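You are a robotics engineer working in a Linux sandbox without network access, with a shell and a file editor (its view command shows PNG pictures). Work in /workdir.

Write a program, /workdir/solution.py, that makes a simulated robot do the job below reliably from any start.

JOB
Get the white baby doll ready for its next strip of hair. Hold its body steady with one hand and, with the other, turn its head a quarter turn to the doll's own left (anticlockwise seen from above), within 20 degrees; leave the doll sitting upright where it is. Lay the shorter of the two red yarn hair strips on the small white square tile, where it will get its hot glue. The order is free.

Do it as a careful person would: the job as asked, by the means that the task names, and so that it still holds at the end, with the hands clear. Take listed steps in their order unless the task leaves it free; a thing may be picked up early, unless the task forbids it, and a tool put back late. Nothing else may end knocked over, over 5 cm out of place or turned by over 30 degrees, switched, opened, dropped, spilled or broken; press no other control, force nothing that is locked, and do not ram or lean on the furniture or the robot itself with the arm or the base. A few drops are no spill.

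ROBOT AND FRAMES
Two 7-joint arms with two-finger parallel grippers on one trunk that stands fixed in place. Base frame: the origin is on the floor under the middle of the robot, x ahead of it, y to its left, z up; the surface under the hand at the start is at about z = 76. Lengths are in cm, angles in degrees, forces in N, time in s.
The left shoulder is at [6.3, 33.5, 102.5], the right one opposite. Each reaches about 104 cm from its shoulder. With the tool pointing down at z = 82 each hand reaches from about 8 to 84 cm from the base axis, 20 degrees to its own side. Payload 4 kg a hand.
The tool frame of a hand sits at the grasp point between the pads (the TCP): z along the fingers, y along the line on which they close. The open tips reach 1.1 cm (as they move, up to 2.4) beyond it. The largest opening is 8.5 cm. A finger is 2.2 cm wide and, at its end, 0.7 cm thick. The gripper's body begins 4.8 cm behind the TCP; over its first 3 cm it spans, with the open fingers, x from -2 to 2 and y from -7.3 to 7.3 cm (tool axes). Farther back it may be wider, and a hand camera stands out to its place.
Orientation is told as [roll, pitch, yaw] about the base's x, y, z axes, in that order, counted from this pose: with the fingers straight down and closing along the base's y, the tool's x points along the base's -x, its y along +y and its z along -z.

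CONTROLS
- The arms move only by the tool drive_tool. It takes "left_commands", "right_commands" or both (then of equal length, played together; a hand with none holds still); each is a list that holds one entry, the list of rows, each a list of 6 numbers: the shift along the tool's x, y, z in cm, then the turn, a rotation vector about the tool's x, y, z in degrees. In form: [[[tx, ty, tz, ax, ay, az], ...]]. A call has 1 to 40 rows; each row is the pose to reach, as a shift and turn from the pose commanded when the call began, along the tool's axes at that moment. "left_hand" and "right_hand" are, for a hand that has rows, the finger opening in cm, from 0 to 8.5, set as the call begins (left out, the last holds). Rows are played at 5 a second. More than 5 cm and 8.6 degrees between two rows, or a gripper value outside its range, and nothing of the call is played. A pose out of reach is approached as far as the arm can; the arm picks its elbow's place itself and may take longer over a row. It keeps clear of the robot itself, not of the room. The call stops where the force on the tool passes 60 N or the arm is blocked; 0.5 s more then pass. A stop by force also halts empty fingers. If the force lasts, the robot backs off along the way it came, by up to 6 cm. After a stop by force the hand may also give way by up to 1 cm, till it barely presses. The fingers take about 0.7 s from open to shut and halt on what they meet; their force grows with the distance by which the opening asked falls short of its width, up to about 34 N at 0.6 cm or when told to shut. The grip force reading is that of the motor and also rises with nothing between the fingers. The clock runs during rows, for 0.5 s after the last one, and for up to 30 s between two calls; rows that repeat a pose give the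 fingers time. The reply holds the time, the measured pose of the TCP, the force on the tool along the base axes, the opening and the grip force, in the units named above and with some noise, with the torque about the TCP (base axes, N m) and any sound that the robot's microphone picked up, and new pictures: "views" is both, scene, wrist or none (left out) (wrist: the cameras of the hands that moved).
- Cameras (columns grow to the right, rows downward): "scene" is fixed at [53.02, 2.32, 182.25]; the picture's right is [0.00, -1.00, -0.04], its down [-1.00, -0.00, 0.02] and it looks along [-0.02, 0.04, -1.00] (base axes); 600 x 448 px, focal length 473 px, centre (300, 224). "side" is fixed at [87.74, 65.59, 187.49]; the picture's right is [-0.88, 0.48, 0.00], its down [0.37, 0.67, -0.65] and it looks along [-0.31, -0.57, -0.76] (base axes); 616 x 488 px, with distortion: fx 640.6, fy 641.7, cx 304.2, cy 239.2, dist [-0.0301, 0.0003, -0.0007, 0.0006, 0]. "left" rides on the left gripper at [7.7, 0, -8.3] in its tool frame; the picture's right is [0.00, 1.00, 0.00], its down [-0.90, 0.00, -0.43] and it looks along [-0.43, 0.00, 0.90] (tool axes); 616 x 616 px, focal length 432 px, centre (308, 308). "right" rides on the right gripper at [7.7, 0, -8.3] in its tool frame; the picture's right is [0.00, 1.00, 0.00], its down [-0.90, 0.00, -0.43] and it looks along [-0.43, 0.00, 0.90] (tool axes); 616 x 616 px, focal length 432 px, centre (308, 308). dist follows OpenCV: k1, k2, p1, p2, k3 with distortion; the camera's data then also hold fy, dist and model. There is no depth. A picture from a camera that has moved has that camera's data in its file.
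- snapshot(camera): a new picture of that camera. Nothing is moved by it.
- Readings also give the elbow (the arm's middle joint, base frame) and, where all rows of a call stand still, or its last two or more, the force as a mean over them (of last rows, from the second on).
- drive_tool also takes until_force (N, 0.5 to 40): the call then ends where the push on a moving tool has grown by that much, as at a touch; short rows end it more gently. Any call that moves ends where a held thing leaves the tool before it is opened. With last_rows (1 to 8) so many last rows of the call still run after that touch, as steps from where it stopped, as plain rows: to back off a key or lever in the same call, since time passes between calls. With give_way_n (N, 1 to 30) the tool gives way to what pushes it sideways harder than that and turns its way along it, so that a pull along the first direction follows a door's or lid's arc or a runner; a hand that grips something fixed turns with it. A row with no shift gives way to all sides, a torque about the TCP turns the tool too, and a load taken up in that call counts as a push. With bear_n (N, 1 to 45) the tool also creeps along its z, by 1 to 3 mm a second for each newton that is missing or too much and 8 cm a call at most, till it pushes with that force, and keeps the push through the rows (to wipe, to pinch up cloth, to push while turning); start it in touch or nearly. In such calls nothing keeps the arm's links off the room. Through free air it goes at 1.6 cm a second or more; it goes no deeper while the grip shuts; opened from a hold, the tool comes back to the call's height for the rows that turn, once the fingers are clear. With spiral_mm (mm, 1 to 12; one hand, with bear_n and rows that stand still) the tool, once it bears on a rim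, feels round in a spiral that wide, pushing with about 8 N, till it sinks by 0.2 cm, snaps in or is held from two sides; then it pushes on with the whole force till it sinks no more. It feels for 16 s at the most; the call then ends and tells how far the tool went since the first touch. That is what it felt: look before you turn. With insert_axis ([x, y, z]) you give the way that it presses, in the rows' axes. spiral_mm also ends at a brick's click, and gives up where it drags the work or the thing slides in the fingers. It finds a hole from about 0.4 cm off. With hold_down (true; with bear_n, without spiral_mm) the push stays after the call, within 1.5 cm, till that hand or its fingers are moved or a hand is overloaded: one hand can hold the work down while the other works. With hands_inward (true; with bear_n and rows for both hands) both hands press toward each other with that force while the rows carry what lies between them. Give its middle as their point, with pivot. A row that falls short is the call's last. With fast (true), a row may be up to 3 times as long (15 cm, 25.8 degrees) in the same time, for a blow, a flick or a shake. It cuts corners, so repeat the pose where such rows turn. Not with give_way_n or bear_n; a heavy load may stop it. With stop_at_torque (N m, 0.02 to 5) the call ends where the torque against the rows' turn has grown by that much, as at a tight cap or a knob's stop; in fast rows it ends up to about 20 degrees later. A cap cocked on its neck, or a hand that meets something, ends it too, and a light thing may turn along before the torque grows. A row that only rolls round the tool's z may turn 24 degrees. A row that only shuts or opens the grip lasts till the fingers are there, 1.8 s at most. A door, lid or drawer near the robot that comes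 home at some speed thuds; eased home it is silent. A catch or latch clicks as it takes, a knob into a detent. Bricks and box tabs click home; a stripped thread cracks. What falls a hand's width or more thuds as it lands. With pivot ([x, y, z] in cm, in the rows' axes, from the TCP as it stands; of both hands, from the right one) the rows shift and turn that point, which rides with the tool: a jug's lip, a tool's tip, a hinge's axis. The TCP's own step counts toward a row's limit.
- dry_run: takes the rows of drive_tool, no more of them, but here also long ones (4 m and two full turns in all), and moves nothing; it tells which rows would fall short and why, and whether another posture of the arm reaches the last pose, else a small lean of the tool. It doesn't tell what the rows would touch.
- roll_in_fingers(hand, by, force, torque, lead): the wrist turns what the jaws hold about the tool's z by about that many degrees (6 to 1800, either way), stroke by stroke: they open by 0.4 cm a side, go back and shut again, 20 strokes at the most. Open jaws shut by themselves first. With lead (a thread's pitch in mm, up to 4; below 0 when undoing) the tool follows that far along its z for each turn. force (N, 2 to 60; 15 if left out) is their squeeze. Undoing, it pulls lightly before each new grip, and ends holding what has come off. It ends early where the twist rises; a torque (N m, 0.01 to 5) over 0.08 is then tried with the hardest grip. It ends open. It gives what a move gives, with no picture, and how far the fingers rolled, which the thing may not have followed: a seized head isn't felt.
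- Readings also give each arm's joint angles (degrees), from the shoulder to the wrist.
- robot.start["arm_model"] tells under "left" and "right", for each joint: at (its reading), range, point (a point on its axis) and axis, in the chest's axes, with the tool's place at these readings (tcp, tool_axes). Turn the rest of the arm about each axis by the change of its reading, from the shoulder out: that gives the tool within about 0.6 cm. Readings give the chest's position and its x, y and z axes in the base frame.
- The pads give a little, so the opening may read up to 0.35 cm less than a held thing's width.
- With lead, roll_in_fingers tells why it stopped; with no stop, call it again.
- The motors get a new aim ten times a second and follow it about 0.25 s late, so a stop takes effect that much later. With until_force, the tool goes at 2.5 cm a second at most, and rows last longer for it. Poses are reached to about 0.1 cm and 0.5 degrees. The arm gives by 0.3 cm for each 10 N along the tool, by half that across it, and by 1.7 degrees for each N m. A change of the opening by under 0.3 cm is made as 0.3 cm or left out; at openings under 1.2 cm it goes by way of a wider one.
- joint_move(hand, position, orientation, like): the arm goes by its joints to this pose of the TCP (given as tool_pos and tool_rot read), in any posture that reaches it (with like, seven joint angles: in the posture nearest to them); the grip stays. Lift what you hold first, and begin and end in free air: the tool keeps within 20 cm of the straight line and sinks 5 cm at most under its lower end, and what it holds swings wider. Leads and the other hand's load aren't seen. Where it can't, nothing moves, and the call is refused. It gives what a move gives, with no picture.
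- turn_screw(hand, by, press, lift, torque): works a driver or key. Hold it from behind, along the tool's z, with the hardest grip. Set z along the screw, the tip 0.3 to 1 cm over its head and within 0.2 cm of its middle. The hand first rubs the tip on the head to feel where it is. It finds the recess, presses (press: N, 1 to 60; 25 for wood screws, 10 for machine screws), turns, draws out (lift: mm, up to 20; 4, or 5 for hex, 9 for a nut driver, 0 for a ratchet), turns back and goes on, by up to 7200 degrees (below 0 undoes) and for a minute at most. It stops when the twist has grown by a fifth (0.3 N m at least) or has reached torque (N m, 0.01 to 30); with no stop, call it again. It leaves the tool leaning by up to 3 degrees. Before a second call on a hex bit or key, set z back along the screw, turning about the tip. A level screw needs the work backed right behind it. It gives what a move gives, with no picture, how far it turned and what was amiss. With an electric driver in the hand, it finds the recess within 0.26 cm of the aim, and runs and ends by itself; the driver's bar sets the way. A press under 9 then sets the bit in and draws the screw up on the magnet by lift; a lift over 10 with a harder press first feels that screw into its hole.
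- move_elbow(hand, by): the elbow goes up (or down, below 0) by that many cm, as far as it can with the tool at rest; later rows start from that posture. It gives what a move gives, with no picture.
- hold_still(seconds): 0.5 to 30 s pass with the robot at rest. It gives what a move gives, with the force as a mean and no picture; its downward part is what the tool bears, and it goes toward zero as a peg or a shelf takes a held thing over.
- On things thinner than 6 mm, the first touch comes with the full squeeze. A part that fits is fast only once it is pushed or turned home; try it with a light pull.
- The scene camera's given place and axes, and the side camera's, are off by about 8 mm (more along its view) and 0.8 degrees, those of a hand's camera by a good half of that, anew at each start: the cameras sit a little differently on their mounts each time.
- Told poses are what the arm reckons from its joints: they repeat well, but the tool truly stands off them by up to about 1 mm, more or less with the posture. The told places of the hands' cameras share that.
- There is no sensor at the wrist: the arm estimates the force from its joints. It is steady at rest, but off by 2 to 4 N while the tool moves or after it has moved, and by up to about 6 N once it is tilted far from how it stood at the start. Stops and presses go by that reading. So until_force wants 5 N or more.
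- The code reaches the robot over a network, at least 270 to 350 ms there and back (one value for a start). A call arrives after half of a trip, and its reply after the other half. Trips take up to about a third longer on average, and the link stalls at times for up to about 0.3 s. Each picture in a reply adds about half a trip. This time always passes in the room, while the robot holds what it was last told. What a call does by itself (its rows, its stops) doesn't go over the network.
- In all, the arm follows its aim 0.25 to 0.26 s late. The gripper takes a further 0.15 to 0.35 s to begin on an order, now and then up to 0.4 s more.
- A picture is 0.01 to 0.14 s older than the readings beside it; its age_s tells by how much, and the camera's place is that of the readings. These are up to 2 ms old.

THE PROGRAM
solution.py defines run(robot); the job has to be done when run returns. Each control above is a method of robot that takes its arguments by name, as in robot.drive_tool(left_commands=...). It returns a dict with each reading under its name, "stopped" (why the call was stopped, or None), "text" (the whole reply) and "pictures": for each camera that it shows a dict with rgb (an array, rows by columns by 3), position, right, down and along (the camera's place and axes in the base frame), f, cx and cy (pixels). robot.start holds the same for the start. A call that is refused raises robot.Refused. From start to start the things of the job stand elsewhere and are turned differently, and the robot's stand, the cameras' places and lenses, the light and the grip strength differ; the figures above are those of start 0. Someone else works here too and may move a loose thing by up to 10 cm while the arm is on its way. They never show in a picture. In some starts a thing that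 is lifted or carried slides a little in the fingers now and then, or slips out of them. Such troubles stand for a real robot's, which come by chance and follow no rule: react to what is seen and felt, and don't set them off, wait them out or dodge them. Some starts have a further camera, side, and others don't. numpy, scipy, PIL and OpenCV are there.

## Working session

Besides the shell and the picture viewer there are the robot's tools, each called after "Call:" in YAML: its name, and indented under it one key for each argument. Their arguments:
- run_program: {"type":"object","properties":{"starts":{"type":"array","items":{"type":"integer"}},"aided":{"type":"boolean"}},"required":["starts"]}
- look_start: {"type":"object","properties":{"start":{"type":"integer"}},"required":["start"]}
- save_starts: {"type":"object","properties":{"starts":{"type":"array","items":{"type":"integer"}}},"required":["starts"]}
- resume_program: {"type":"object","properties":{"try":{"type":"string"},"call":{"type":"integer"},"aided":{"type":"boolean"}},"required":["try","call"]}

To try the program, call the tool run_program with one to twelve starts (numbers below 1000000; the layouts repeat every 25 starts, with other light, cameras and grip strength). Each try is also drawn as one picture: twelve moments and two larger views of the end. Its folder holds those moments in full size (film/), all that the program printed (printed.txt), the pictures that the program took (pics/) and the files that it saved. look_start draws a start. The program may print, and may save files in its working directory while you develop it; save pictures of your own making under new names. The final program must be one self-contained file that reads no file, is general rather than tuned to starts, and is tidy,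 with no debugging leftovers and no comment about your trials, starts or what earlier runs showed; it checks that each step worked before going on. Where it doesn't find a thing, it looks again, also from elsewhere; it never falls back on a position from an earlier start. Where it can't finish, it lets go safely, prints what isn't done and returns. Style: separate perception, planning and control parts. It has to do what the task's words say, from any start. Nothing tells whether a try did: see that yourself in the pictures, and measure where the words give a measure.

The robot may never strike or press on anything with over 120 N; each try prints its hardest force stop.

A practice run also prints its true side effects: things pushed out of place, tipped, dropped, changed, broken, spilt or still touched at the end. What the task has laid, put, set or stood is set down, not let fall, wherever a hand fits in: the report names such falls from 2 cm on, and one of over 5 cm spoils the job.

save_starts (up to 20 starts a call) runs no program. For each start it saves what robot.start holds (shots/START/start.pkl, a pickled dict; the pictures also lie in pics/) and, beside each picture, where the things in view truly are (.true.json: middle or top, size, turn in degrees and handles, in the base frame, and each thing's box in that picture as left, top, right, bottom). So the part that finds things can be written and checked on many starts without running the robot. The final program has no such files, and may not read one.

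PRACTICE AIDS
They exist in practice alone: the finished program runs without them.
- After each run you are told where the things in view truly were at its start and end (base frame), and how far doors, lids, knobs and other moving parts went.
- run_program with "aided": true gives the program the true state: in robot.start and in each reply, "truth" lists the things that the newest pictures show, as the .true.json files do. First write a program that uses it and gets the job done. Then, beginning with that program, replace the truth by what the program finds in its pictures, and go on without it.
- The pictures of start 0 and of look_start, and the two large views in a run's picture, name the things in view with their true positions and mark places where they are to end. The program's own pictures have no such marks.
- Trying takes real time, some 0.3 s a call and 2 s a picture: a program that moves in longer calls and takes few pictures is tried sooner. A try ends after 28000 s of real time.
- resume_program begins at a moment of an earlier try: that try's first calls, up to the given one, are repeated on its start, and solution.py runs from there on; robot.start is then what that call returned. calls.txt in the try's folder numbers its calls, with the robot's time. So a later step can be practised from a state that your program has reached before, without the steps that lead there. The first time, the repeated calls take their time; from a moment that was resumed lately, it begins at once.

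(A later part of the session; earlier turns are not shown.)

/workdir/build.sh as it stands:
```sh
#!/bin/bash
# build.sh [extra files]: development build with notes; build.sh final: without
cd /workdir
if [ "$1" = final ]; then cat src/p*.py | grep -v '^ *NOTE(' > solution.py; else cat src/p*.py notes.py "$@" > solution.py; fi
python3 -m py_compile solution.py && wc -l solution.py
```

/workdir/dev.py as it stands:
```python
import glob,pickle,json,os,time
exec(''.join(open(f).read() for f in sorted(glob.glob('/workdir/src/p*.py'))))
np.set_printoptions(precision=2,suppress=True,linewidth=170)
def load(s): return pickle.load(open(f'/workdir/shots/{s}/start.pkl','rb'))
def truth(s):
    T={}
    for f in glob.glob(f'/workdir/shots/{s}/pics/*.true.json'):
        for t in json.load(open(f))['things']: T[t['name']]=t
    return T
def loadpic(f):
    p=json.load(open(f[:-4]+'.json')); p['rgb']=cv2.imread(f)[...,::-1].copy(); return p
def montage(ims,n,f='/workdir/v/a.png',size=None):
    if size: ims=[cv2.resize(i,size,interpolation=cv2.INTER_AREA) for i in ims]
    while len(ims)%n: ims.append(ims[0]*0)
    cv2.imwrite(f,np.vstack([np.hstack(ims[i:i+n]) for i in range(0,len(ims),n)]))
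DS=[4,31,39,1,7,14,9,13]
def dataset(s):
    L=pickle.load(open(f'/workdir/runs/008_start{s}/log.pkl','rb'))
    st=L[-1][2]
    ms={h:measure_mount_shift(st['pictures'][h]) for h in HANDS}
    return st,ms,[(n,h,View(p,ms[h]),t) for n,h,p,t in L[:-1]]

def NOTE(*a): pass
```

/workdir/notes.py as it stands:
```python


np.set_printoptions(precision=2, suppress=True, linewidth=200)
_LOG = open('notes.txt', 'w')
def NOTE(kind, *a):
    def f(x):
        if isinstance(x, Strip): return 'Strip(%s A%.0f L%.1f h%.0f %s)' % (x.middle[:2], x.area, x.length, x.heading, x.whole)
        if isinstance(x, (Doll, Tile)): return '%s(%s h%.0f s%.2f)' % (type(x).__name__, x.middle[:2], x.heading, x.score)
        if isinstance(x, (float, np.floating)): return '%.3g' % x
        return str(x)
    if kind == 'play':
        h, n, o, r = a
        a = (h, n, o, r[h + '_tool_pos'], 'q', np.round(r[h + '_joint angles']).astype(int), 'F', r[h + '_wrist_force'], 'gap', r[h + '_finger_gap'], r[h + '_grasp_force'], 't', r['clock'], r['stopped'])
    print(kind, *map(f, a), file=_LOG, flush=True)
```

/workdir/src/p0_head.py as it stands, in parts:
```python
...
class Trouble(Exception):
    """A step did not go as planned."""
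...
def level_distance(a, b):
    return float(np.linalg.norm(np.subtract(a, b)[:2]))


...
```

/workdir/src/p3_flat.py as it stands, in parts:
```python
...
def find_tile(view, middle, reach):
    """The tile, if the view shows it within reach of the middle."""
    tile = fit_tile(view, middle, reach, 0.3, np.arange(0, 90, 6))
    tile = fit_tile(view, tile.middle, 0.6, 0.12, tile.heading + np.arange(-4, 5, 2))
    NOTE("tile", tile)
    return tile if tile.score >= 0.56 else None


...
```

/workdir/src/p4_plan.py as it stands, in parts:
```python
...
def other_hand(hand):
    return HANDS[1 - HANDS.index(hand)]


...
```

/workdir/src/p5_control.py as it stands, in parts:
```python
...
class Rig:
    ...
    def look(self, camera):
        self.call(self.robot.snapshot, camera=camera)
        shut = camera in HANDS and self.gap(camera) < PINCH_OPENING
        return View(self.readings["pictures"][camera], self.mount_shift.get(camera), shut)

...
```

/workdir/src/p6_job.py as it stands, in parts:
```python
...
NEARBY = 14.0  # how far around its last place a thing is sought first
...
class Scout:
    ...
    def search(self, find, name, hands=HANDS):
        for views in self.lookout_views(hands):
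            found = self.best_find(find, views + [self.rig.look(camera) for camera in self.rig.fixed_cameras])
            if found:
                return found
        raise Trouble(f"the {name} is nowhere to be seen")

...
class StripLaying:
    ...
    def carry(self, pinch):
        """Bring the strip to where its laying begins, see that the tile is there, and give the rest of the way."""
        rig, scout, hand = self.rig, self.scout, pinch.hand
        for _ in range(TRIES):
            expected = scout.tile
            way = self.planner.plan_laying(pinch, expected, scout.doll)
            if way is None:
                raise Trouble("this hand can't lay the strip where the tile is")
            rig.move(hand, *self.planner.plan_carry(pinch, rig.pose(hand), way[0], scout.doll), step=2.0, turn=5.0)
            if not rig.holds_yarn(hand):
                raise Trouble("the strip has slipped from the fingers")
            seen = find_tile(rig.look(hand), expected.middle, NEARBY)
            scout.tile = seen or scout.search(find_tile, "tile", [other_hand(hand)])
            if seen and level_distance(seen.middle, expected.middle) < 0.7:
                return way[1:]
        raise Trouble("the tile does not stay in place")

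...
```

View /workdir/v/a.png

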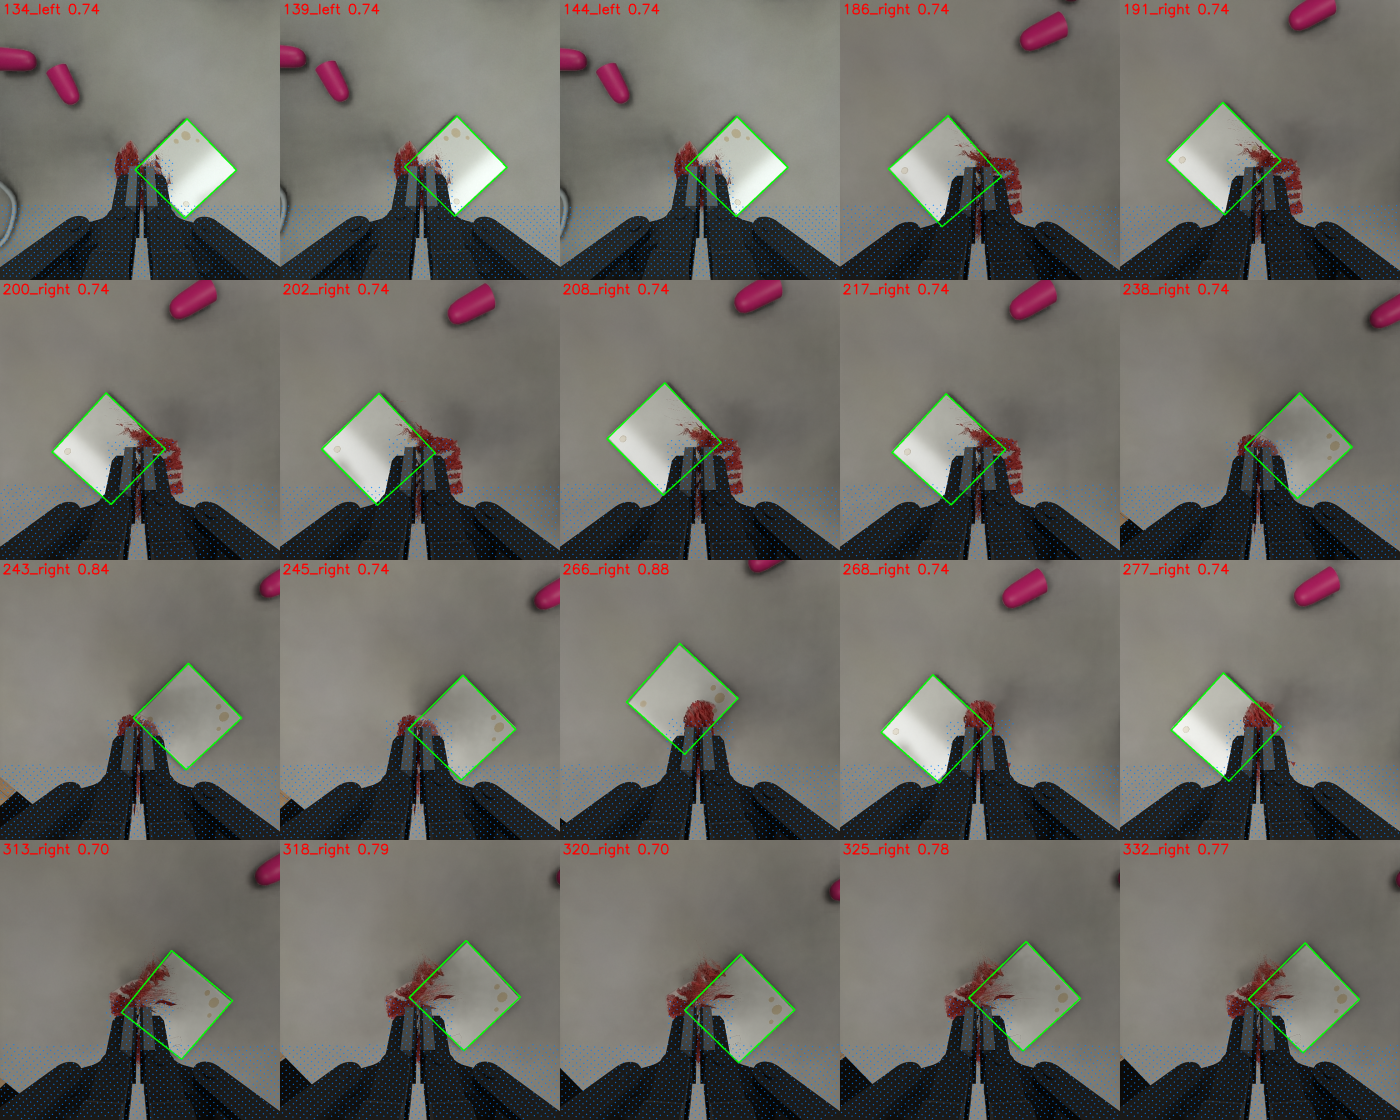

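```bash
cd /workdir; python3 - <<'E'
p='src/p3_flat.py'; s=open(p).read()
s=s.replace("tile.score >= 0.56","tile.score >= 0.6")
open(p,'w').write(s)
p='src/p6_job.py'; s=open(p).read()
old=s[s.index("            seen = find_tile(rig.look(hand), expected.middle, NEARBY)\n"):s.index('        raise Trouble("the tile does not stay in place")')]
new='''            seen, tolerance = find_tile(rig.look(hand), expected.middle, NEARBY), 0.7
            if seen is None:
                seen, tolerance = scout.search(find_tile, "tile", [other_hand(hand)]), 2.0
            if level_distance(seen.middle, expected.middle) < tolerance:
                return way[1:]
            scout.tile = seen
'''
s=s.replace(old,new)
open(p,'w').write(s)
E
./build.sh; cat margins.py
```

```text
1134 solution.py
import sys,re,glob
for d in sorted(glob.glob('runs/%s*'%sys.argv[1])):
    L=open(d+'/notes.txt').read().splitlines()
    doll=[float(re.search(r's(0\.\d+)',l).group(1)) for l in L if 'Doll(' in l]
    tile=[re.search(r's(-?\d\.\d+)',l).group(1) for l in L if l.startswith('tile')][-3:]
    ear=[(round(float(l.split()[2])/float(l.split()[3]),1),l.split()[2]) for l in L if l.startswith('ear')]
    ht=[l.split()[2] for l in L if l.startswith('head turn')]
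    gaps=[re.search(r'gap (\S+)',l).group(1) for l in L if l.startswith('play') and float(re.search(r'gap (\S+)',l).group(1))<1]
    print(d[5:],'doll %.2f-%.2f'%(min(doll),max(doll)),'tile',*tile,'ear',ear,ht,'gaps',*gaps,'joints',sum('joints' in l for l in L),[l[5:] for l in L if l.startswith('laid')],[l[10:] for l in L if l.startswith('as bef')])
```

Call:
run_program:
  starts: [107,108,109,110,111,112,113,114]

```text
start 107: the program ran to its end; ended at 140 s after 53 calls; force stops 0; side effects: none; picture: runs/013_start107/film.png
truly, at the start (base frame, cm): baby doll middle [63.8, 0.0, 79.5], turned -90.0 degrees; doll head middle [64.0, 0.0, 86.0], turned to -0.0 degrees (shut 0.0, open 90.0); yarn hair strip middle [85.3, 13.7, 76.1], its own corners [[84.2, 19.2, 76.1], [82.0, 10.7, 76.1], [88.5, 11.0, 76.1], [89.0, 16.7, 76.1]], 100% lying open; drip tile middle [50.0, 18.0, 76.3], turned -90.0 degrees; doll right arm middle [65.6, -3.5, 80.5], turned to -0.0 degrees (shut 0.0, open 60.0); doll left arm middle [65.6, 3.5, 80.5], turned to -0.0 degrees (shut 0.0, open 60.0); doll right leg middle [66.9, -2.5, 77.1], turned to -0.0 degrees (shut 0.0, open 80.0); display base middle [65.0, -33.5, 76.6], turned -90.0 degrees; doll left leg middle [66.9, 2.5, 77.1], turned to -0.0 degrees (shut 0.0, open 80.0); moss bag middle [72.9, -21.0, 77.0]
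truly, at the end (base frame, cm): baby doll middle [63.9, -0.1, 79.5], turned -91.0 degrees; doll head middle [64.1, -0.1, 86.0], turned to 90.0 degrees (shut 0.0, open 90.0); yarn hair strip middle [49.4, 16.6, 76.7], its own corners [[49.5, 22.0, 76.7], [45.8, 14.5, 76.7], [52.3, 13.7, 76.7], [51.6, 17.7, 76.7]], 100% lying open; drip tile middle [50.0, 18.0, 76.3], turned -90.0 degrees; display base middle [65.0, -33.5, 76.6], turned -90.0 degrees; silicone finger cap middle [64.8, 20.8, 76.7], turned 161.0 degrees; silicone finger cap middle [70.0, 22.3, 76.7], turned -137.0 degrees; silicone finger cap middle [73.0, 30.1, 76.7], turned -161.0 degrees; glue gun trigger middle [76.3, 35.0, 77.7], turned to -0.0 degrees (shut 0.0, open 17.0); moss bag middle [72.9, -21.0, 77.0]
truly, parts that move: doll head turns from 0 (shut) to 90 (open) degrees: -0 at the start, -0.3 to 90 on the way, 90 at the end; doll right arm turns from 0 (shut) to 60 (open) degrees: -0 at the start, -0 to -0 on the way, -0 at the end; doll left arm turns from 0 (shut) to 60 (open) degrees: -0 at the start, -0 to -0 on the way, -0 at the end; doll right leg turns from 0 (shut) to 80 (open) degrees: -0 at the start, -0 to -0 on the way, -0 at the end; doll left leg turns from 0 (shut) to 80 (open) degrees: -0 at the start, -0 to 0.1 on the way, -0 at the end; glue gun switch slides from 0 (shut) to 8 (open) mm: 8 at the start, 8 to 8 on the way, 8 at the end; glue gun trigger turns from 0 (shut) to 17 (open) degrees: -0 at the start, -0 to -0 on the way, -0 at the end; loaded glue stick slides from 0 (shut) to 110 (open) mm: 0 at the start, 0 to 0 on the way, 0 at the end
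Done: the head is turned and the shorter strip lies on the tile.

start 108: the program ran to its end; ended at 148 s after 53 calls; force stops 0; side effects: none; picture: runs/013_start108/film.png
truly, at the start (base frame, cm): baby doll middle [53.8, -10.0, 79.5], turned -90.0 degrees; doll head middle [54.0, -10.0, 86.0], turned to -0.0 degrees (shut 0.0, open 90.0); yarn hair strip middle [75.3, 3.6, 76.1], its own corners [[74.2, 9.2, 76.1], [72.0, 0.7, 76.1], [78.5, 1.0, 76.1], [79.0, 6.7, 76.1]], 100% lying open; drip tile middle [40.0, 8.0, 76.3], turned -90.0 degrees; doll right arm middle [55.6, -13.5, 80.5], turned to -0.0 degrees (shut 0.0, open 60.0); doll left arm middle [55.6, -6.5, 80.5], turned to -0.0 degrees (shut 0.0, open 60.0); doll right leg middle [56.9, -12.6, 77.1], turned to -0.0 degrees (shut 0.0, open 80.0); doll left leg middle [56.9, -7.5, 77.1], turned to -0.0 degrees (shut 0.0, open 80.0); moss bag middle [62.9, -31.0, 77.0]; display base middle [55.0, -43.5, 76.6], turned -90.0 degrees; silicone finger cap middle [54.8, 10.7, 76.7], turned 161.0 degrees
truly, at the end (base frame, cm): baby doll middle [53.9, -10.0, 79.5], turned -90.0 degrees; doll head middle [54.1, -10.0, 86.0], turned to 90.0 degrees (shut 0.0, open 90.0); yarn hair strip middle [40.0, 7.1, 76.7], its own corners [[40.3, 12.7, 76.7], [36.2, 5.0, 76.7], [42.6, 3.9, 76.7], [44.2, 9.3, 76.8]], 100% lying open; drip tile middle [40.0, 8.0, 76.3], turned -90.0 degrees; glue gun switch middle [67.3, 29.4, 79.5], slid to 0.8 (shut 0.0, open 0.8); loaded glue stick middle [63.3, 33.6, 77.7], slid to 0.0 (shut 0.0, open 11.0); doll right arm middle [55.7, -13.5, 80.5], turned to -0.0 degrees (shut 0.0, open 60.0); hot glue gun middle [67.9, 24.2, 77.7], turned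 -30.0 degrees; moss bag middle [62.9, -31.0, 77.0]; glue gun trigger middle [66.3, 24.9, 77.7], turned to -0.0 degrees (shut 0.0, open 17.0); silicone finger cap middle [63.0, 20.1, 76.7], turned -161.0 degrees; display base middle [55.0, -43.5, 76.6], turned -90.0 degrees; glue gun stand middle [73.7, 22.5, 77.7], turned to 0.0 degrees (shut 70.0, open 0.0); doll left arm middle [55.7, -6.6, 80.5], turned to -0.0 degrees (shut 0.0, open 60.0); doll right leg middle [57.0, -12.6, 77.1], turned to -0.0 degrees (shut 0.0, open 80.0); glue trimming middle [70.2, -21.2, 76.1], its own corners [[68.8, -20.0, 76.1], [70.3, -21.8, 76.1], [71.4, -22.0, 76.1], [71.5, -21.3, 76.1]], 100% lying open
truly, parts that move: doll head turns from 0 (shut) to 90 (open) degrees: -0 at the start, -0 to 90 on the way, 90 at the end; doll right arm turns from 0 (shut) to 60 (open) degrees: -0 at the start, -0 to -0 on the way, -0 at the end; doll left arm turns from 0 (shut) to 60 (open) degrees: -0 at the start, -0 to -0 on the way, -0 at the end; doll right leg turns from 0 (shut) to 80 (open) degrees: -0 at the start, -0 to -0 on the way, -0 at the end; doll left leg turns from 0 (shut) to 80 (open) degrees: -0 at the start, -0 to -0 on the way, -0 at the end; glue gun switch slides from 0 (shut) to 8 (open) mm: 8 at the start, 8 to 8 on the way, 8 at the end; loaded glue stick slides from 0 (shut) to 110 (open) mm: 0 at the start, 0 to 0 on the way, 0 at the end; glue gun trigger turns from 0 (shut) to 17 (open) degrees: -0 at the start, -0 to -0 on the way, -0 at the end
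Done: the head is turned and the shorter strip lies on the tile.

start 109: the program ran to its end; ended at 141 s after 52 calls; force stops 0; side effects: none; picture: runs/013_start109/film.png
truly, at the start (base frame, cm): baby doll middle [58.8, -15.0, 79.5], turned -90.0 degrees; doll head middle [59.0, -15.0, 86.0], turned to -0.0 degrees (shut 0.0, open 90.0); yarn hair strip middle [80.3, -1.4, 76.1], its own corners [[79.2, 4.2, 76.1], [77.0, -4.3, 76.1], [83.5, -4.0, 76.1], [84.0, 1.7, 76.1]], 100% lying open; drip tile middle [45.0, 3.0, 76.3], turned -90.0 degrees; silicone finger cap middle [59.8, 5.7, 76.7], turned 161.0 degrees; silicone finger cap middle [65.0, 7.3, 76.7], turned -137.0 degrees; silicone finger cap middle [68.0, 15.1, 76.7], turned -161.0 degrees; doll left arm middle [60.6, -11.5, 80.5], turned to -0.0 degrees (shut 0.0, open 60.0); glue gun trigger middle [71.3, 19.9, 77.7], turned to -0.0 degrees (shut 0.0, open 17.0); glue gun switch middle [72.3, 24.4, 79.5], slid to 0.8 (shut 0.0, open 0.8); loaded glue stick middle [68.3, 28.6, 77.7], slid to 0.0 (shut 0.0, open 11.0)
truly, at the end (base frame, cm): baby doll middle [58.9, -15.0, 79.5], turned -90.0 degrees; doll head middle [59.1, -15.0, 86.0], turned to 89.7 degrees (shut 0.0, open 90.0); yarn hair strip middle [45.3, 1.7, 76.8], its own corners [[39.8, 1.5, 76.6], [47.4, -1.8, 76.6], [48.5, 4.4, 76.7], [43.1, 5.7, 76.8]], 100% lying open; drip tile middle [45.0, 3.0, 76.3], turned -90.0 degrees; doll right arm middle [60.7, -18.4, 80.5], turned to -0.0 degrees (shut 0.0, open 60.0); glue gun switch middle [72.3, 24.4, 79.5], slid to 0.8 (shut 0.0, open 0.8); loaded glue stick middle [68.3, 28.6, 77.7], slid to 0.0 (shut 0.0, open 11.0); doll left arm middle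 [60.7, -11.5, 80.5], turned to -0.0 degrees (shut 0.0, open 60.0); moss bag middle [67.9, -36.0, 77.0]; doll right leg middle [62.0, -17.5, 77.1], turned to 0.1 degrees (shut 0.0, open 80.0); hot glue gun middle [72.9, 19.2, 77.7], turned -30.0 degrees; glue gun trigger middle [71.3, 19.9, 77.7], turned to -0.0 degrees (shut 0.0, open 17.0); doll left leg middle [62.0, -12.4, 77.1], turned to 0.0 degrees (shut 0.0, open 80.0)
truly, parts that move: doll head turns from 0 (shut) to 90 (open) degrees: -0 at the start, -0.1 to 89.7 on the way, 89.7 at the end; doll left arm turns from 0 (shut) to 60 (open) degrees: -0 at the start, -0 to -0 on the way, -0 at the end; glue gun trigger turns from 0 (shut) to 17 (open) degrees: -0 at the start, -0 to -0 on the way, -0 at the end; glue gun switch slides from 0 (shut) to 8 (open) mm: 8 at the start, 8 to 8 on the way, 8 at the end; loaded glue stick slides from 0 (shut) to 110 (open) mm: 0 at the start, 0 to 0 on the way, 0 at the end; doll right arm turns from 0 (shut) to 60 (open) degrees: -0 at the start, -0 to -0 on the way, -0 at the end; doll left leg turns from 0 (shut) to 80 (open) degrees: -0 at the start, -0 to -0 on the way, 0 at the end; doll right leg turns from 0 (shut) to 80 (open) degrees: -0 at the start, -0 to 0.1 on the way, 0.1 at the end
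Done: the head is turned and the shorter strip lies on the tile.

start 110: the program ran to its end; ended at 157 s after 55 calls; force stops 0; side effects: none; picture: runs/013_start110/film.png
truly, at the start (base frame, cm): baby doll middle [58.8, -15.0, 79.5], turned -90.0 degrees; doll head middle [59.0, -15.0, 86.0], turned to -0.0 degrees (shut 0.0, open 90.0); yarn hair strip middle [80.3, -1.3, 76.1], its own corners [[79.2, 4.2, 76.1], [77.0, -4.3, 76.1], [83.5, -4.0, 76.1], [84.0, 1.7, 76.1]], 100% lying open; drip tile middle [45.0, 3.0, 76.3], turned -90.0 degrees; doll right arm middle [60.6, -18.5, 80.5], turned to -0.0 degrees (shut 0.0, open 60.0); doll left arm middle [60.6, -11.5, 80.5], turned to -0.0 degrees (shut 0.0, open 60.0); doll right leg middle [61.9, -17.5, 77.1], turned to -0.0 degrees (shut 0.0, open 80.0); doll left leg middle [61.9, -12.5, 77.1], turned to -0.0 degrees (shut 0.0, open 80.0)
truly, at the end (base frame, cm): baby doll middle [58.9, -15.1, 79.5], turned -91.0 degrees; doll head middle [59.1, -15.1, 86.0], turned to 90.0 degrees (shut 0.0, open 90.0); yarn hair strip middle [44.9, 1.9, 76.7], its own corners [[39.4, 2.2, 76.3], [46.9, -1.8, 76.4], [48.3, 4.2, 76.7], [43.1, 6.2, 76.7]], 100% lying open; drip tile middle [45.0, 3.0, 76.3], turned -90.0 degrees; doll right arm middle [60.7, -18.5, 80.5], turned to -0.0 degrees (shut 0.0, open 60.0); glue gun switch middle [72.2, 24.4, 79.5], slid to 0.8 (shut 0.0, open 0.8); loaded glue stick middle [68.3, 28.7, 77.7], slid to 0.0 (shut 0.0, open 11.0); doll left arm middle [60.8, -11.6, 80.5], turned to -0.0 degrees (shut 0.0, open 60.0); moss bag middle [67.9, -36.0, 77.0]; doll right leg middle [62.0, -17.6, 77.1], turned to -0.0 degrees (shut 0.0, open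 80.0); hot glue gun middle [72.9, 19.2, 77.7], turned -30.0 degrees; glue gun trigger middle [71.3, 20.0, 77.7], turned to -0.0 degrees (shut 0.0, open 17.0); doll left leg middle [62.0, -12.5, 77.1], turned to -0.0 degrees (shut 0.0, open 80.0); silicone finger cap middle [68.0, 15.1, 76.7], turned -161.0 degrees
truly, parts that move: doll head turns from 0 (shut) to 90 (open) degrees: -0 at the start, -0 to 90 on the way, 90 at the end; doll right arm turns from 0 (shut) to 60 (open) degrees: -0 at the start, -0 to -0 on the way, -0 at the end; doll left arm turns from 0 (shut) to 60 (open) degrees: -0 at the start, -0 to -0 on the way, -0 at the end; doll right leg turns from 0 (shut) to 80 (open) degrees: -0 at the start, -0 to -0 on the way, -0 at the end; doll left leg turns from 0 (shut) to 80 (open) degrees: -0 at the start, -0 to -0 on the way, -0 at the end; glue gun switch slides from 0 (shut) to 8 (open) mm: 8 at the start, 8 to 8 on the way, 8 at the end; loaded glue stick slides from 0 (shut) to 110 (open) mm: 0 at the start, 0 to 0 on the way, 0 at the end; glue gun trigger turns from 0 (shut) to 17 (open) degrees: -0 at the start, -0 to -0 on the way, -0 at the end
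Done: the head is turned and the shorter strip lies on the tile.

start 111: the program ran to its end; ended at 153 s after 53 calls; force stops 0; side effects: none; picture: runs/013_start111/film.png
truly, at the start (base frame, cm): baby doll middle [58.8, -15.0, 79.5], turned -90.0 degrees; doll head middle [59.0, -15.0, 86.0], turned to -0.0 degrees (shut 0.0, open 90.0); yarn hair strip middle [80.3, -1.4, 76.1], its own corners [[79.2, 4.2, 76.1], [77.0, -4.3, 76.1], [83.5, -4.0, 76.1], [84.0, 1.7, 76.1]], 100% lying open; drip tile middle [45.0, 3.0, 76.3], turned -90.0 degrees; silicone finger cap middle [59.8, 5.7, 76.7], turned 161.0 degrees; doll left arm middle [60.6, -11.5, 80.5], turned to -0.0 degrees (shut 0.0, open 60.0); silicone finger cap middle [65.0, 7.3, 76.7], turned -137.0 degrees; silicone finger cap middle [68.0, 15.1, 76.7], turned -161.0 degrees; doll left leg middle [61.9, -12.5, 77.1], turned to -0.0 degrees (shut 0.0, open 80.0); doll right arm middle [60.6, -18.5, 80.5], turned to -0.0 degrees (shut 0.0, open 60.0); glue gun trigger middle [71.3, 19.9, 77.7], turned to -0.0 degrees (shut 0.0, open 17.0); doll right leg middle [61.9, -17.6, 77.1], turned to -0.0 degrees (shut 0.0, open 80.0); hot glue gun middle [72.9, 19.2, 77.7], turned -30.0 degrees; loaded glue stick middle [68.3, 28.6, 77.7], slid to 0.0 (shut 0.0, open 11.0)
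truly, at the end (base frame, cm): baby doll middle [58.9, -15.0, 79.5], turned -91.0 degrees; doll head middle [59.1, -15.0, 86.0], turned to 89.7 degrees (shut 0.0, open 90.0); yarn hair strip middle [45.1, 2.0, 76.7], its own corners [[39.6, 2.9, 76.6], [46.7, -1.9, 76.3], [48.7, 4.0, 76.7], [43.6, 6.5, 76.7]], 100% lying open; drip tile middle [45.0, 3.0, 76.3], turned -90.0 degrees; doll right arm middle [60.7, -18.5, 80.5], turned to -0.0 degrees (shut 0.0, open 60.0); glue gun switch middle [72.3, 24.4, 79.5], slid to 0.8 (shut 0.0, open 0.8); loaded glue stick middle [68.3, 28.6, 77.7], slid to 0.0 (shut 0.0, open 11.0); doll left arm middle [60.8, -11.6, 80.5], turned to -0.0 degrees (shut 0.0, open 60.0); moss bag middle [67.9, -36.0, 77.0]; doll right leg middle [62.0, -17.6, 77.1], turned to 0.0 degrees (shut 0.0, open 80.0); hot glue gun middle [72.9, 19.2, 77.7], turned -30.0 degrees; glue gun trigger middle [71.3, 19.9, 77.7], turned to -0.0 degrees (shut 0.0, open 17.0); doll left leg middle [62.1, -12.5, 77.1], turned to 0.0 degrees (shut 0.0, open 80.0); silicone finger cap middle [68.0, 15.1, 76.7], turned -161.0 degrees
truly, parts that move: doll head turns from 0 (shut) to 90 (open) degrees: -0 at the start, -0.1 to 89.7 on the way, 89.7 at the end; doll left arm turns from 0 (shut) to 60 (open) degrees: -0 at the start, -0 to -0 on the way, -0 at the end; doll left leg turns from 0 (shut) to 80 (open) degrees: -0 at the start, -0 to -0 on the way, 0 at the end; doll right arm turns from 0 (shut) to 60 (open) degrees: -0 at the start, -0 to -0 on the way, -0 at the end; glue gun trigger turns from 0 (shut) to 17 (open) degrees: -0 at the start, -0 to -0 on the way, -0 at the end; doll right leg turns from 0 (shut) to 80 (open) degrees: -0 at the start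, -0 to 0.2 on the way, 0 at the end; loaded glue stick slides from 0 (shut) to 110 (open) mm: 0 at the start, 0 to 0 on the way, 0 at the end; glue gun stand turns from 70 (shut) to 0 (open) degrees: 0 at the start, 0 to 0 on the way, 0 at the end
Done: the head is turned and the shorter strip lies on the tile.

start 112: the program ran to its end; ended at 155 s after 53 calls; force stops 0; side effects: none; picture: runs/013_start112/film.png
truly, at the start (base frame, cm): baby doll middle [53.8, -10.0, 79.5], turned -90.0 degrees; doll head middle [54.0, -10.0, 86.0], turned to -0.0 degrees (shut 0.0, open 90.0); yarn hair strip middle [75.3, 3.6, 76.1], its own corners [[74.2, 9.2, 76.1], [72.0, 0.7, 76.1], [78.5, 1.0, 76.1], [79.0, 6.7, 76.1]], 100% lying open; drip tile middle [40.0, 8.0, 76.3], turned -90.0 degrees; silicone finger cap middle [54.8, 10.7, 76.7], turned 161.0 degrees; doll right arm middle [55.6, -13.5, 80.5], turned to -0.0 degrees (shut 0.0, open 60.0); silicone finger cap middle [60.0, 12.3, 76.7], turned -137.0 degrees; doll left arm middle [55.6, -6.5, 80.5], turned to -0.0 degrees (shut 0.0, open 60.0); silicone finger cap middle [63.0, 20.1, 76.7], turned -161.0 degrees; doll right leg middle [56.9, -12.6, 77.1], turned to -0.0 degrees (shut 0.0, open 80.0); glue gun trigger middle [66.3, 24.9, 77.7], turned to -0.0 degrees (shut 0.0, open 17.0); doll left leg middle [56.9, -7.5, 77.1], turned to -0.0 degrees (shut 0.0, open 80.0); glue gun switch middle [67.3, 29.4, 79.5], slid to 0.8 (shut 0.0, open 0.8); hot glue gun middle [67.9, 24.2, 77.7], turned -30.0 degrees; loaded glue stick middle [63.3, 33.6, 77.7], slid to 0.0 (shut 0.0, open 11.0); moss bag middle [62.9, -31.0, 77.0]
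truly, at the end (base frame, cm): baby doll middle [53.9, -10.1, 79.5], turned -90.0 degrees; doll head middle [54.1, -10.1, 86.0], turned to 89.9 degrees (shut 0.0, open 90.0); yarn hair strip middle [39.5, 8.3, 76.8], its own corners [[41.6, 13.2, 77.6], [35.3, 7.5, 76.6], [41.2, 4.6, 76.7], [44.1, 9.2, 77.2]], 100% lying open; drip tile middle [40.0, 8.0, 76.3], turned -90.0 degrees; doll right arm middle [55.8, -13.6, 80.5], turned to -0.0 degrees (shut 0.0, open 60.0); loaded glue stick middle [63.3, 33.6, 77.7], slid to 0.0 (shut 0.0, open 11.0); moss bag middle [62.9, -31.0, 77.0]; hot glue gun middle [67.9, 24.2, 77.7], turned -30.0 degrees; glue gun trigger middle [66.3, 24.9, 77.7], turned to -0.0 degrees (shut 0.0, open 17.0); silicone finger cap middle [63.0, 20.1, 76.7], turned -161.0 degrees; display base middle [55.0, -43.5, 76.6], turned -90.0 degrees; glue gun stand middle [73.7, 22.5, 77.7], turned to 0.0 degrees (shut 70.0, open 0.0); doll left arm middle [55.8, -6.7, 80.5], turned to -0.0 degrees (shut 0.0, open 60.0); doll right leg middle [57.0, -12.7, 77.1], turned to -0.0 degrees (shut 0.0, open 80.0); glue trimming middle [70.2, -21.2, 76.1], its own corners [[68.8, -20.0, 76.1], [70.3, -21.8, 76.1], [71.4, -22.0, 76.1], [71.5, -21.3, 76.1]], 100% lying open; silicone finger cap middle [60.0, 12.3, 76.7], turned -137.0 degrees
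truly, parts that move: doll head turns from 0 (shut) to 90 (open) degrees: -0 at the start, -0 to 89.9 on the way, 89.9 at the end; doll right arm turns from 0 (shut) to 60 (open) degrees: -0 at the start, -0 to -0 on the way, -0 at the end; doll left arm turns from 0 (shut) to 60 (open) degrees: -0 at the start, -0 to -0 on the way, -0 at the end; doll right leg turns from 0 (shut) to 80 (open) degrees: -0 at the start, -0 to 0.1 on the way, -0 at the end; glue gun trigger turns from 0 (shut) to 17 (open) degrees: -0 at the start, -0 to -0 on the way, -0 at the end; doll left leg turns from 0 (shut) to 80 (open) degrees: -0 at the start, -0 to -0 on the way, 0 at the end; glue gun switch slides from 0 (shut) to 8 (open) mm: 8 at the start, 8 to 8 on the way, 8 at the end; loaded glue stick slides from 0 (shut) to 110 (open) mm: 0 at the start, 0 to 0 on the way, 0 at the end
Done: the head is turned and the shorter strip lies on the tile.

start 113: the program ran to its end; ended at 155 s after 54 calls; force stops 0; side effects: none; picture: runs/013_start113/film.png
truly, at the start (base frame, cm): baby doll middle [53.8, -15.0, 79.5], turned -90.0 degrees; doll head middle [54.0, -15.0, 86.0], turned to -0.0 degrees (shut 0.0, open 90.0); yarn hair strip middle [75.3, -1.3, 76.1], its own corners [[74.2, 4.2, 76.1], [72.0, -4.3, 76.1], [78.5, -4.0, 76.1], [79.0, 1.7, 76.1]], 100% lying open; drip tile middle [40.0, 3.0, 76.3], turned -90.0 degrees; silicone finger cap middle [54.8, 5.8, 76.7], turned 161.0 degrees; silicone finger cap middle [60.0, 7.3, 76.7], turned -137.0 degrees; silicone finger cap middle [63.0, 15.1, 76.7], turned -161.0 degrees; doll right arm middle [55.6, -18.5, 80.5], turned to -0.0 degrees (shut 0.0, open 60.0); doll left arm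 middle [55.6, -11.5, 80.5], turned to -0.0 degrees (shut 0.0, open 60.0); glue gun trigger middle [66.3, 20.0, 77.7], turned to -0.0 degrees (shut 0.0, open 17.0); glue gun switch middle [67.2, 24.4, 79.5], slid to 0.8 (shut 0.0, open 0.8); hot glue gun middle [67.9, 19.2, 77.7], turned -30.0 degrees; loaded glue stick middle [63.3, 28.7, 77.7], slid to 0.0 (shut 0.0, open 11.0); doll right leg middle [56.9, -17.5, 77.1], turned to -0.0 degrees (shut 0.0, open 80.0); doll left leg middle [56.9, -12.5, 77.1], turned to -0.0 degrees (shut 0.0, open 80.0); yarn end middle [71.2, 9.0, 76.1], its own corners [[70.2, 10.8, 76.1], [71.6, 6.9, 76.1], [71.9, 7.0, 76.1], [71.3, 9.7, 76.1]], 100% lying open
truly, at the end (base frame, cm): baby doll middle [53.9, -14.8, 79.5], turned -91.0 degrees; doll head middle [54.1, -14.8, 86.0], turned to 90.0 degrees (shut 0.0, open 90.0); yarn hair strip middle [39.1, 2.3, 76.7], its own corners [[33.5, 2.3, 76.1], [41.3, -1.4, 76.6], [42.3, 5.0, 76.7], [36.8, 6.5, 76.9]], 100% lying open; drip tile middle [40.0, 3.0, 76.3], turned -90.0 degrees; doll right arm middle [55.7, -18.3, 80.5], turned to -0.0 degrees (shut 0.0, open 60.0); loaded glue stick middle [63.3, 28.7, 77.7], slid to 0.0 (shut 0.0, open 11.0); moss bag middle [62.9, -36.0, 77.0]; doll left arm middle [55.8, -11.4, 80.5], turned to -0.0 degrees (shut 0.0, open 60.0); hot glue gun middle [67.9, 19.2, 77.7], turned -30.0 degrees; glue gun trigger middle [66.3, 20.0, 77.7], turned to -0.0 degrees (shut 0.0, open 17.0); doll right leg middle [57.0, -17.4, 77.1], turned to 0.0 degrees (shut 0.0, open 80.0); glue trimming middle [70.2, -26.2, 76.1], its own corners [[68.8, -24.9, 76.1], [70.3, -26.8, 76.1], [71.4, -27.0, 76.1], [71.5, -26.3, 76.1]], 100% lying open; silicone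 finger cap middle [63.0, 15.1, 76.7], turned -161.0 degrees; doll left leg middle [57.1, -12.3, 77.1], turned to 0.0 degrees (shut 0.0, open 80.0); glue gun cord middle [60.4, 47.3, 76.6]; glue gun stand middle [73.7, 17.5, 77.7], turned to 0.0 degrees (shut 70.0, open 0.0)
truly, parts that move: doll head turns from 0 (shut) to 90 (open) degrees: -0 at the start, -0 to 90 on the way, 90 at the end; doll right arm turns from 0 (shut) to 60 (open) degrees: -0 at the start, -0 to -0 on the way, -0 at the end; doll left arm turns from 0 (shut) to 60 (open) degrees: -0 at the start, -0 to -0 on the way, -0 at the end; glue gun trigger turns from 0 (shut) to 17 (open) degrees: -0 at the start, -0 to -0 on the way, -0 at the end; glue gun switch slides from 0 (shut) to 8 (open) mm: 8 at the start, 8 to 8 on the way, 8 at the end; loaded glue stick slides from 0 (shut) to 110 (open) mm: 0 at the start, 0 to 0 on the way, 0 at the end; doll right leg turns from 0 (shut) to 80 (open) degrees: -0 at the start, -0 to 0.1 on the way, 0 at the end; doll left leg turns from 0 (shut) to 80 (open) degrees: -0 at the start, -0 to -0 on the way, 0 at the end
Done: the head is turned and the shorter strip lies on the tile.

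start 114: the program ran to its end; ended at 157 s after 54 calls; force stops 0; side effects: none; picture: runs/013_start114/film.png
truly, at the start (base frame, cm): baby doll middle [53.8, -20.0, 79.5], turned -90.0 degrees; doll head middle [54.0, -20.0, 86.0], turned to -0.0 degrees (shut 0.0, open 90.0); yarn hair strip middle [75.3, -6.4, 76.1], its own corners [[74.2, -0.8, 76.1], [72.0, -9.3, 76.1], [78.5, -9.0, 76.1], [79.0, -3.3, 76.1]], 100% lying open; drip tile middle [40.0, -2.0, 76.3], turned -90.0 degrees; doll right arm middle [55.6, -23.5, 80.5], turned to -0.0 degrees (shut 0.0, open 60.0); doll left arm middle [55.6, -16.5, 80.5], turned to -0.0 degrees (shut 0.0, open 60.0); doll right leg middle [56.9, -22.6, 77.1], turned to -0.0 degrees (shut 0.0, open 80.0); moss bag middle [62.9, -41.0, 77.0]; display base middle [55.0, -53.5, 76.6], turned -90.0 degrees; doll left leg middle [56.9, -17.5, 77.1], turned to -0.0 degrees (shut 0.0, open 80.0)
truly, at the end (base frame, cm): baby doll middle [53.9, -20.0, 79.5], turned -91.0 degrees; doll head middle [54.1, -20.0, 86.0], turned to 89.8 degrees (shut 0.0, open 90.0); yarn hair strip middle [39.5, -1.6, 76.7], its own corners [[34.3, -0.3, 76.2], [40.9, -5.7, 76.7], [43.0, 0.5, 76.7], [38.4, 2.7, 76.7]], 100% lying open; drip tile middle [40.0, -2.0, 76.3], turned -90.0 degrees; doll right arm middle [55.6, -23.5, 80.5], turned to -0.0 degrees (shut 0.0, open 60.0); doll left arm middle [55.8, -16.5, 80.5], turned to -0.0 degrees (shut 0.0, open 60.0); glue gun switch middle [67.3, 19.4, 79.5], slid to 0.8 (shut 0.0, open 0.8); loaded glue stick middle [63.3, 23.6, 77.7], slid to 0.0 (shut 0.0, open 11.0); doll right leg middle [56.9, -22.6, 77.1], turned to -0.0 degrees (shut 0.0, open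 80.0); doll left leg middle [57.1, -17.5, 77.1], turned to -0.0 degrees (shut 0.0, open 80.0); moss bag middle [62.9, -41.0, 77.0]; hot glue gun middle [67.9, 14.2, 77.7], turned -30.0 degrees; glue gun cord middle [60.4, 42.3, 76.6]; glue gun trigger middle [66.3, 14.9, 77.7], turned to -0.0 degrees (shut 0.0, open 17.0); glue trimming middle [70.2, -31.2, 76.1], its own corners [[68.8, -30.0, 76.1], [70.3, -31.8, 76.1], [71.4, -32.0, 76.1], [71.5, -31.3, 76.1]], 100% lying open
truly, parts that move: doll head turns from 0 (shut) to 90 (open) degrees: -0 at the start, -0.1 to 89.8 on the way, 89.8 at the end; doll right arm turns from 0 (shut) to 60 (open) degrees: -0 at the start, -0 to -0 on the way, -0 at the end; doll left arm turns from 0 (shut) to 60 (open) degrees: -0 at the start, -0 to -0 on the way, -0 at the end; doll right leg turns from 0 (shut) to 80 (open) degrees: -0 at the start, -0 to -0 on the way, -0 at the end; doll left leg turns from 0 (shut) to 80 (open) degrees: -0 at the start, -0 to -0 on the way, -0 at the end; glue gun switch slides from 0 (shut) to 8 (open) mm: 8 at the start, 8 to 8 on the way, 8 at the end; loaded glue stick slides from 0 (shut) to 110 (open) mm: 0 at the start, 0 to 0 on the way, 0 at the end; glue gun trigger turns from 0 (shut) to 17 (open) degrees: -0 at the start, -0 to -0 on the way, -0 at the end
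Done: the head is turned and the shorter strip lies on the tile.
```

```bash
cd /workdir; python3 margins.py 013
```

```text
013_start107 doll 0.47-0.53 tile 0.89 0.85 0.78 ear [(6.2, '0.0407')] ['90.3'] gaps 0.37 0.19 0.15 0.15 joints 2 ['[-0.23 -1.52 -0.3 ] 0.893 0.785'] ['40.6 1']
013_start108 doll 0.50-0.52 tile 0.90 0.87 0.55 ear [(4.2, '0.0493')] ['88.5'] gaps 0.21 0.21 0.21 0.21 joints 3 ['[ 0.58 -0.92 -0.3 ] 0.983 0.792'] ['43.5 1']
013_start109 doll 0.44-0.54 tile 0.85 0.82 0.76 ear [(5.7, '0.0455')] ['93.1'] gaps 0.21 0.21 0.15 0.15 joints 1 ['[ 0.09 -0.61 -0.3 ] 0.967 0.802'] ['41 1']
013_start110 doll 0.45-0.50 tile 0.90 0.82 0.75 ear [(8.2, '0.0472')] ['91.1'] gaps 0.22 0.22 0.14 0.14 joints 4 ['[-0.43 -0.51 -0.3 ] 0.965 0.798'] ['41.2 1']
013_start111 doll 0.49-0.53 tile 0.91 0.85 0.71 ear [(6.0, '0.0447')] ['91.2'] gaps 0.24 0.24 0.2 0.2 joints 2 ['[-0.1  -0.41 -0.3 ] 0.968 0.851'] ['39.8 1']
013_start112 doll 0.45-0.51 tile 0.85 0.87 0.66 ear [(3.9, '0.0503')] ['83.9'] gaps 0.27 0.27 0.27 0.27 joints 3 ['[-0.17  0.07 -0.3 ] 0.934 0.893'] ['42.8 1']
013_start113 doll 0.43-0.47 tile 0.90 0.89 0.67 ear [(11.9, '0.0488')] ['93.9'] gaps 0.2 0.2 0.2 0.2 joints 3 ['[-1.18 -0.15 -0.3 ] 0.983 0.783'] ['43.4 1']
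013_start114 doll 0.48-0.56 tile 0.87 0.88 0.82 ear [(5.1, '0.0458')] ['90.9'] gaps 0.29 0.25 0.25 0.25 joints 4 ['[-0.35  0.88 -0.3 ] 0.921 0.833'] ['43.8 1']
```

View /workdir/runs/013_start107/film.png

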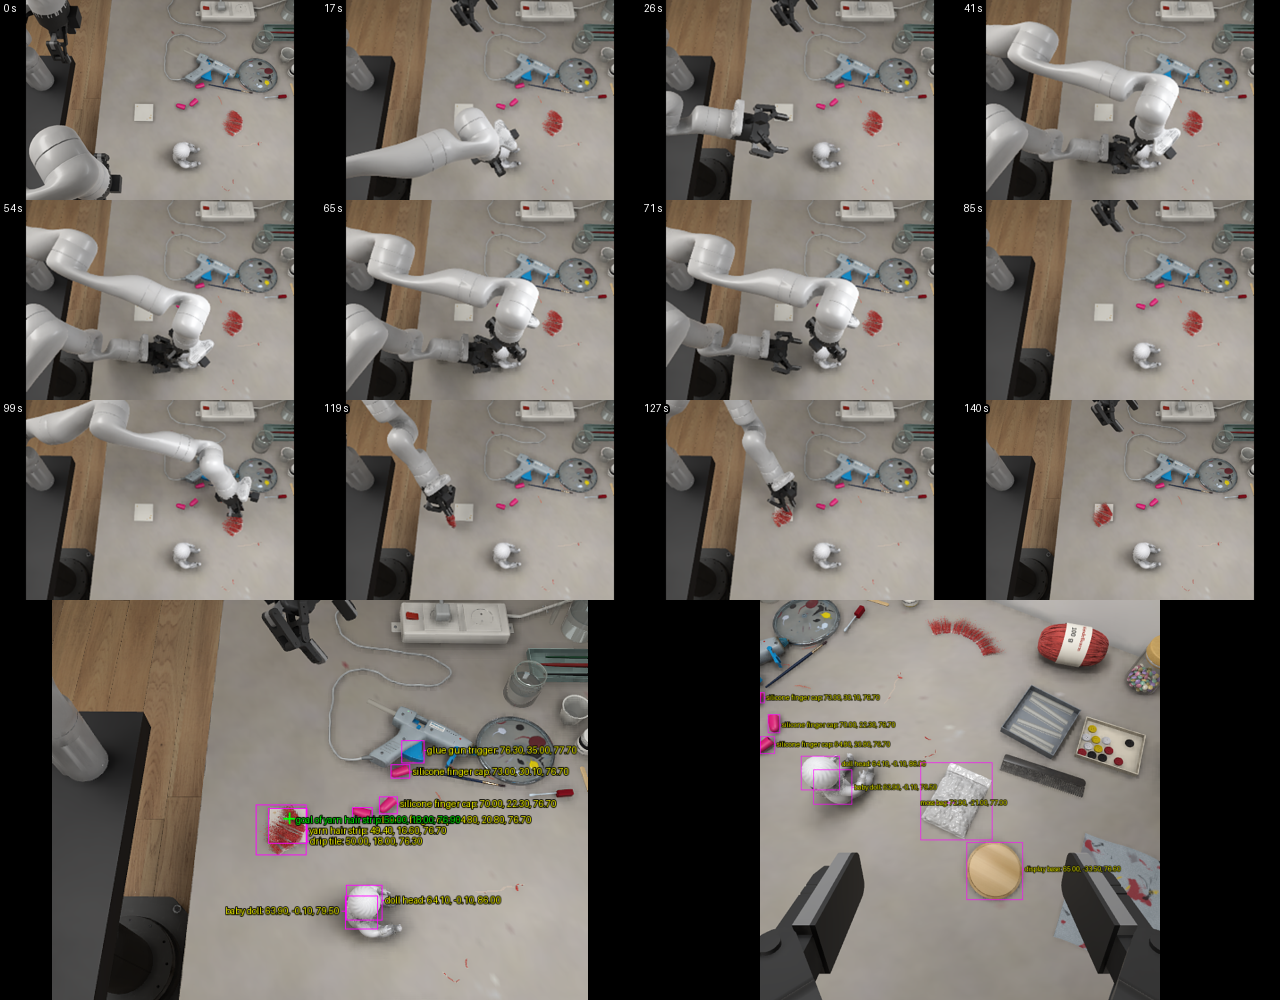

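```bash
cd /workdir; cat > t12.py <<'E'
from dev import *
import re
true={107:(-0.6,-1.4),108:(0,-0.9),109:(0.3,-1.3),110:(-0.1,-1.1),111:(0.1,-1.0),112:(-0.5,0.3),113:(-0.9,-0.7),114:(-0.5,0.4)}
ims=[]
for s,o in true.items():
    d=f'runs/013_start{s}/'
    L=open(d+'notes.txt').read().splitlines()
    p=[l for l in L if l.startswith('pinch')][-1]; print(s,p)
    hand=p.split()[1]; end=int(p.split()[-2])
    fs=sorted(glob.glob(d+'pics/*.png')); 
    pic=loadpic(fs[-2]); along=end*np.array(pic['right'])[:2]; fw=-np.array(pic['down'])[:2]; fw/=np.linalg.norm(fw)
    l=[l for l in L if l.startswith('laid')][-1]; v=np.array(l[l.index('[')+1:l.index(']')].split(),float)[:2]
    print('   true along %.1f fw %.1f   seen along %.1f fw %.1f'%(np.dot(o,along),np.dot(o,fw),v@along,v@fw), [x[:70] for x in L if x.startswith('close Tile')])
    ims+= [cv2.imread(fs[-2])[150:500,130:480],cv2.imread(fs[-1])[60:410,130:480]]
montage(ims,4,size=(300,300))
E
python3 t12.py
```

```text
107 pinch left [86.63 16.58 76.3 ] -18.5 30 1 8.35
   true along 1.5 fw -0.2   seen along 1.5 fw 0.2 ['close Tile([49.98 17.92] h-2 s0.89)']
108 pinch left [76.66  6.77 76.3 ] -17.5 20 1 8.41
   true along 0.6 fw 0.6   seen along 0.2 fw 1.1 ['close Tile([40.08  8.02] h0 s0.90)']
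109 pinch right [79.6  -4.05 76.3 ] -17.9 30 -1 8.35
   true along -1.1 fw -0.7   seen along -0.5 fw -0.4 ['close Tile([45.18  2.98] h0 s0.85)']
110 pinch right [79.73 -4.17 76.3 ] -18 30 -1 8.2
   true along -0.7 fw -0.8   seen along -0.1 fw -0.7 ['close Tile([45.    3.04] h0 s0.90)']
111 pinch right [79.84 -4.07 76.3 ] -17.7 30 -1 8.2
   true along -0.8 fw -0.6   seen along -0.2 fw -0.4 ['close Tile([45.    2.98] h0 s0.91)']
112 pinch left [76.55  6.97 76.3 ] -16.9 20 1 8.35
   true along 0.1 fw -0.6   seen along 0.1 fw -0.2 ['close Tile([40.02  8.2 ] h2 s0.85)']
113 pinch right [74.85 -3.81 76.3 ] -18.3 20 -1 8.16
   true along 0.1 fw -1.1   seen along 0.7 fw -0.9 ['close Tile([39.96  2.92] h0 s0.90)']
114 pinch right [76.5  -3.44 76.3 ] -17.8 20 1 8.22
   true along -0.6 fw -0.1   seen along -0.9 fw 0.4 ['close Tile([39.9  -2.18] h0 s0.87)']
```

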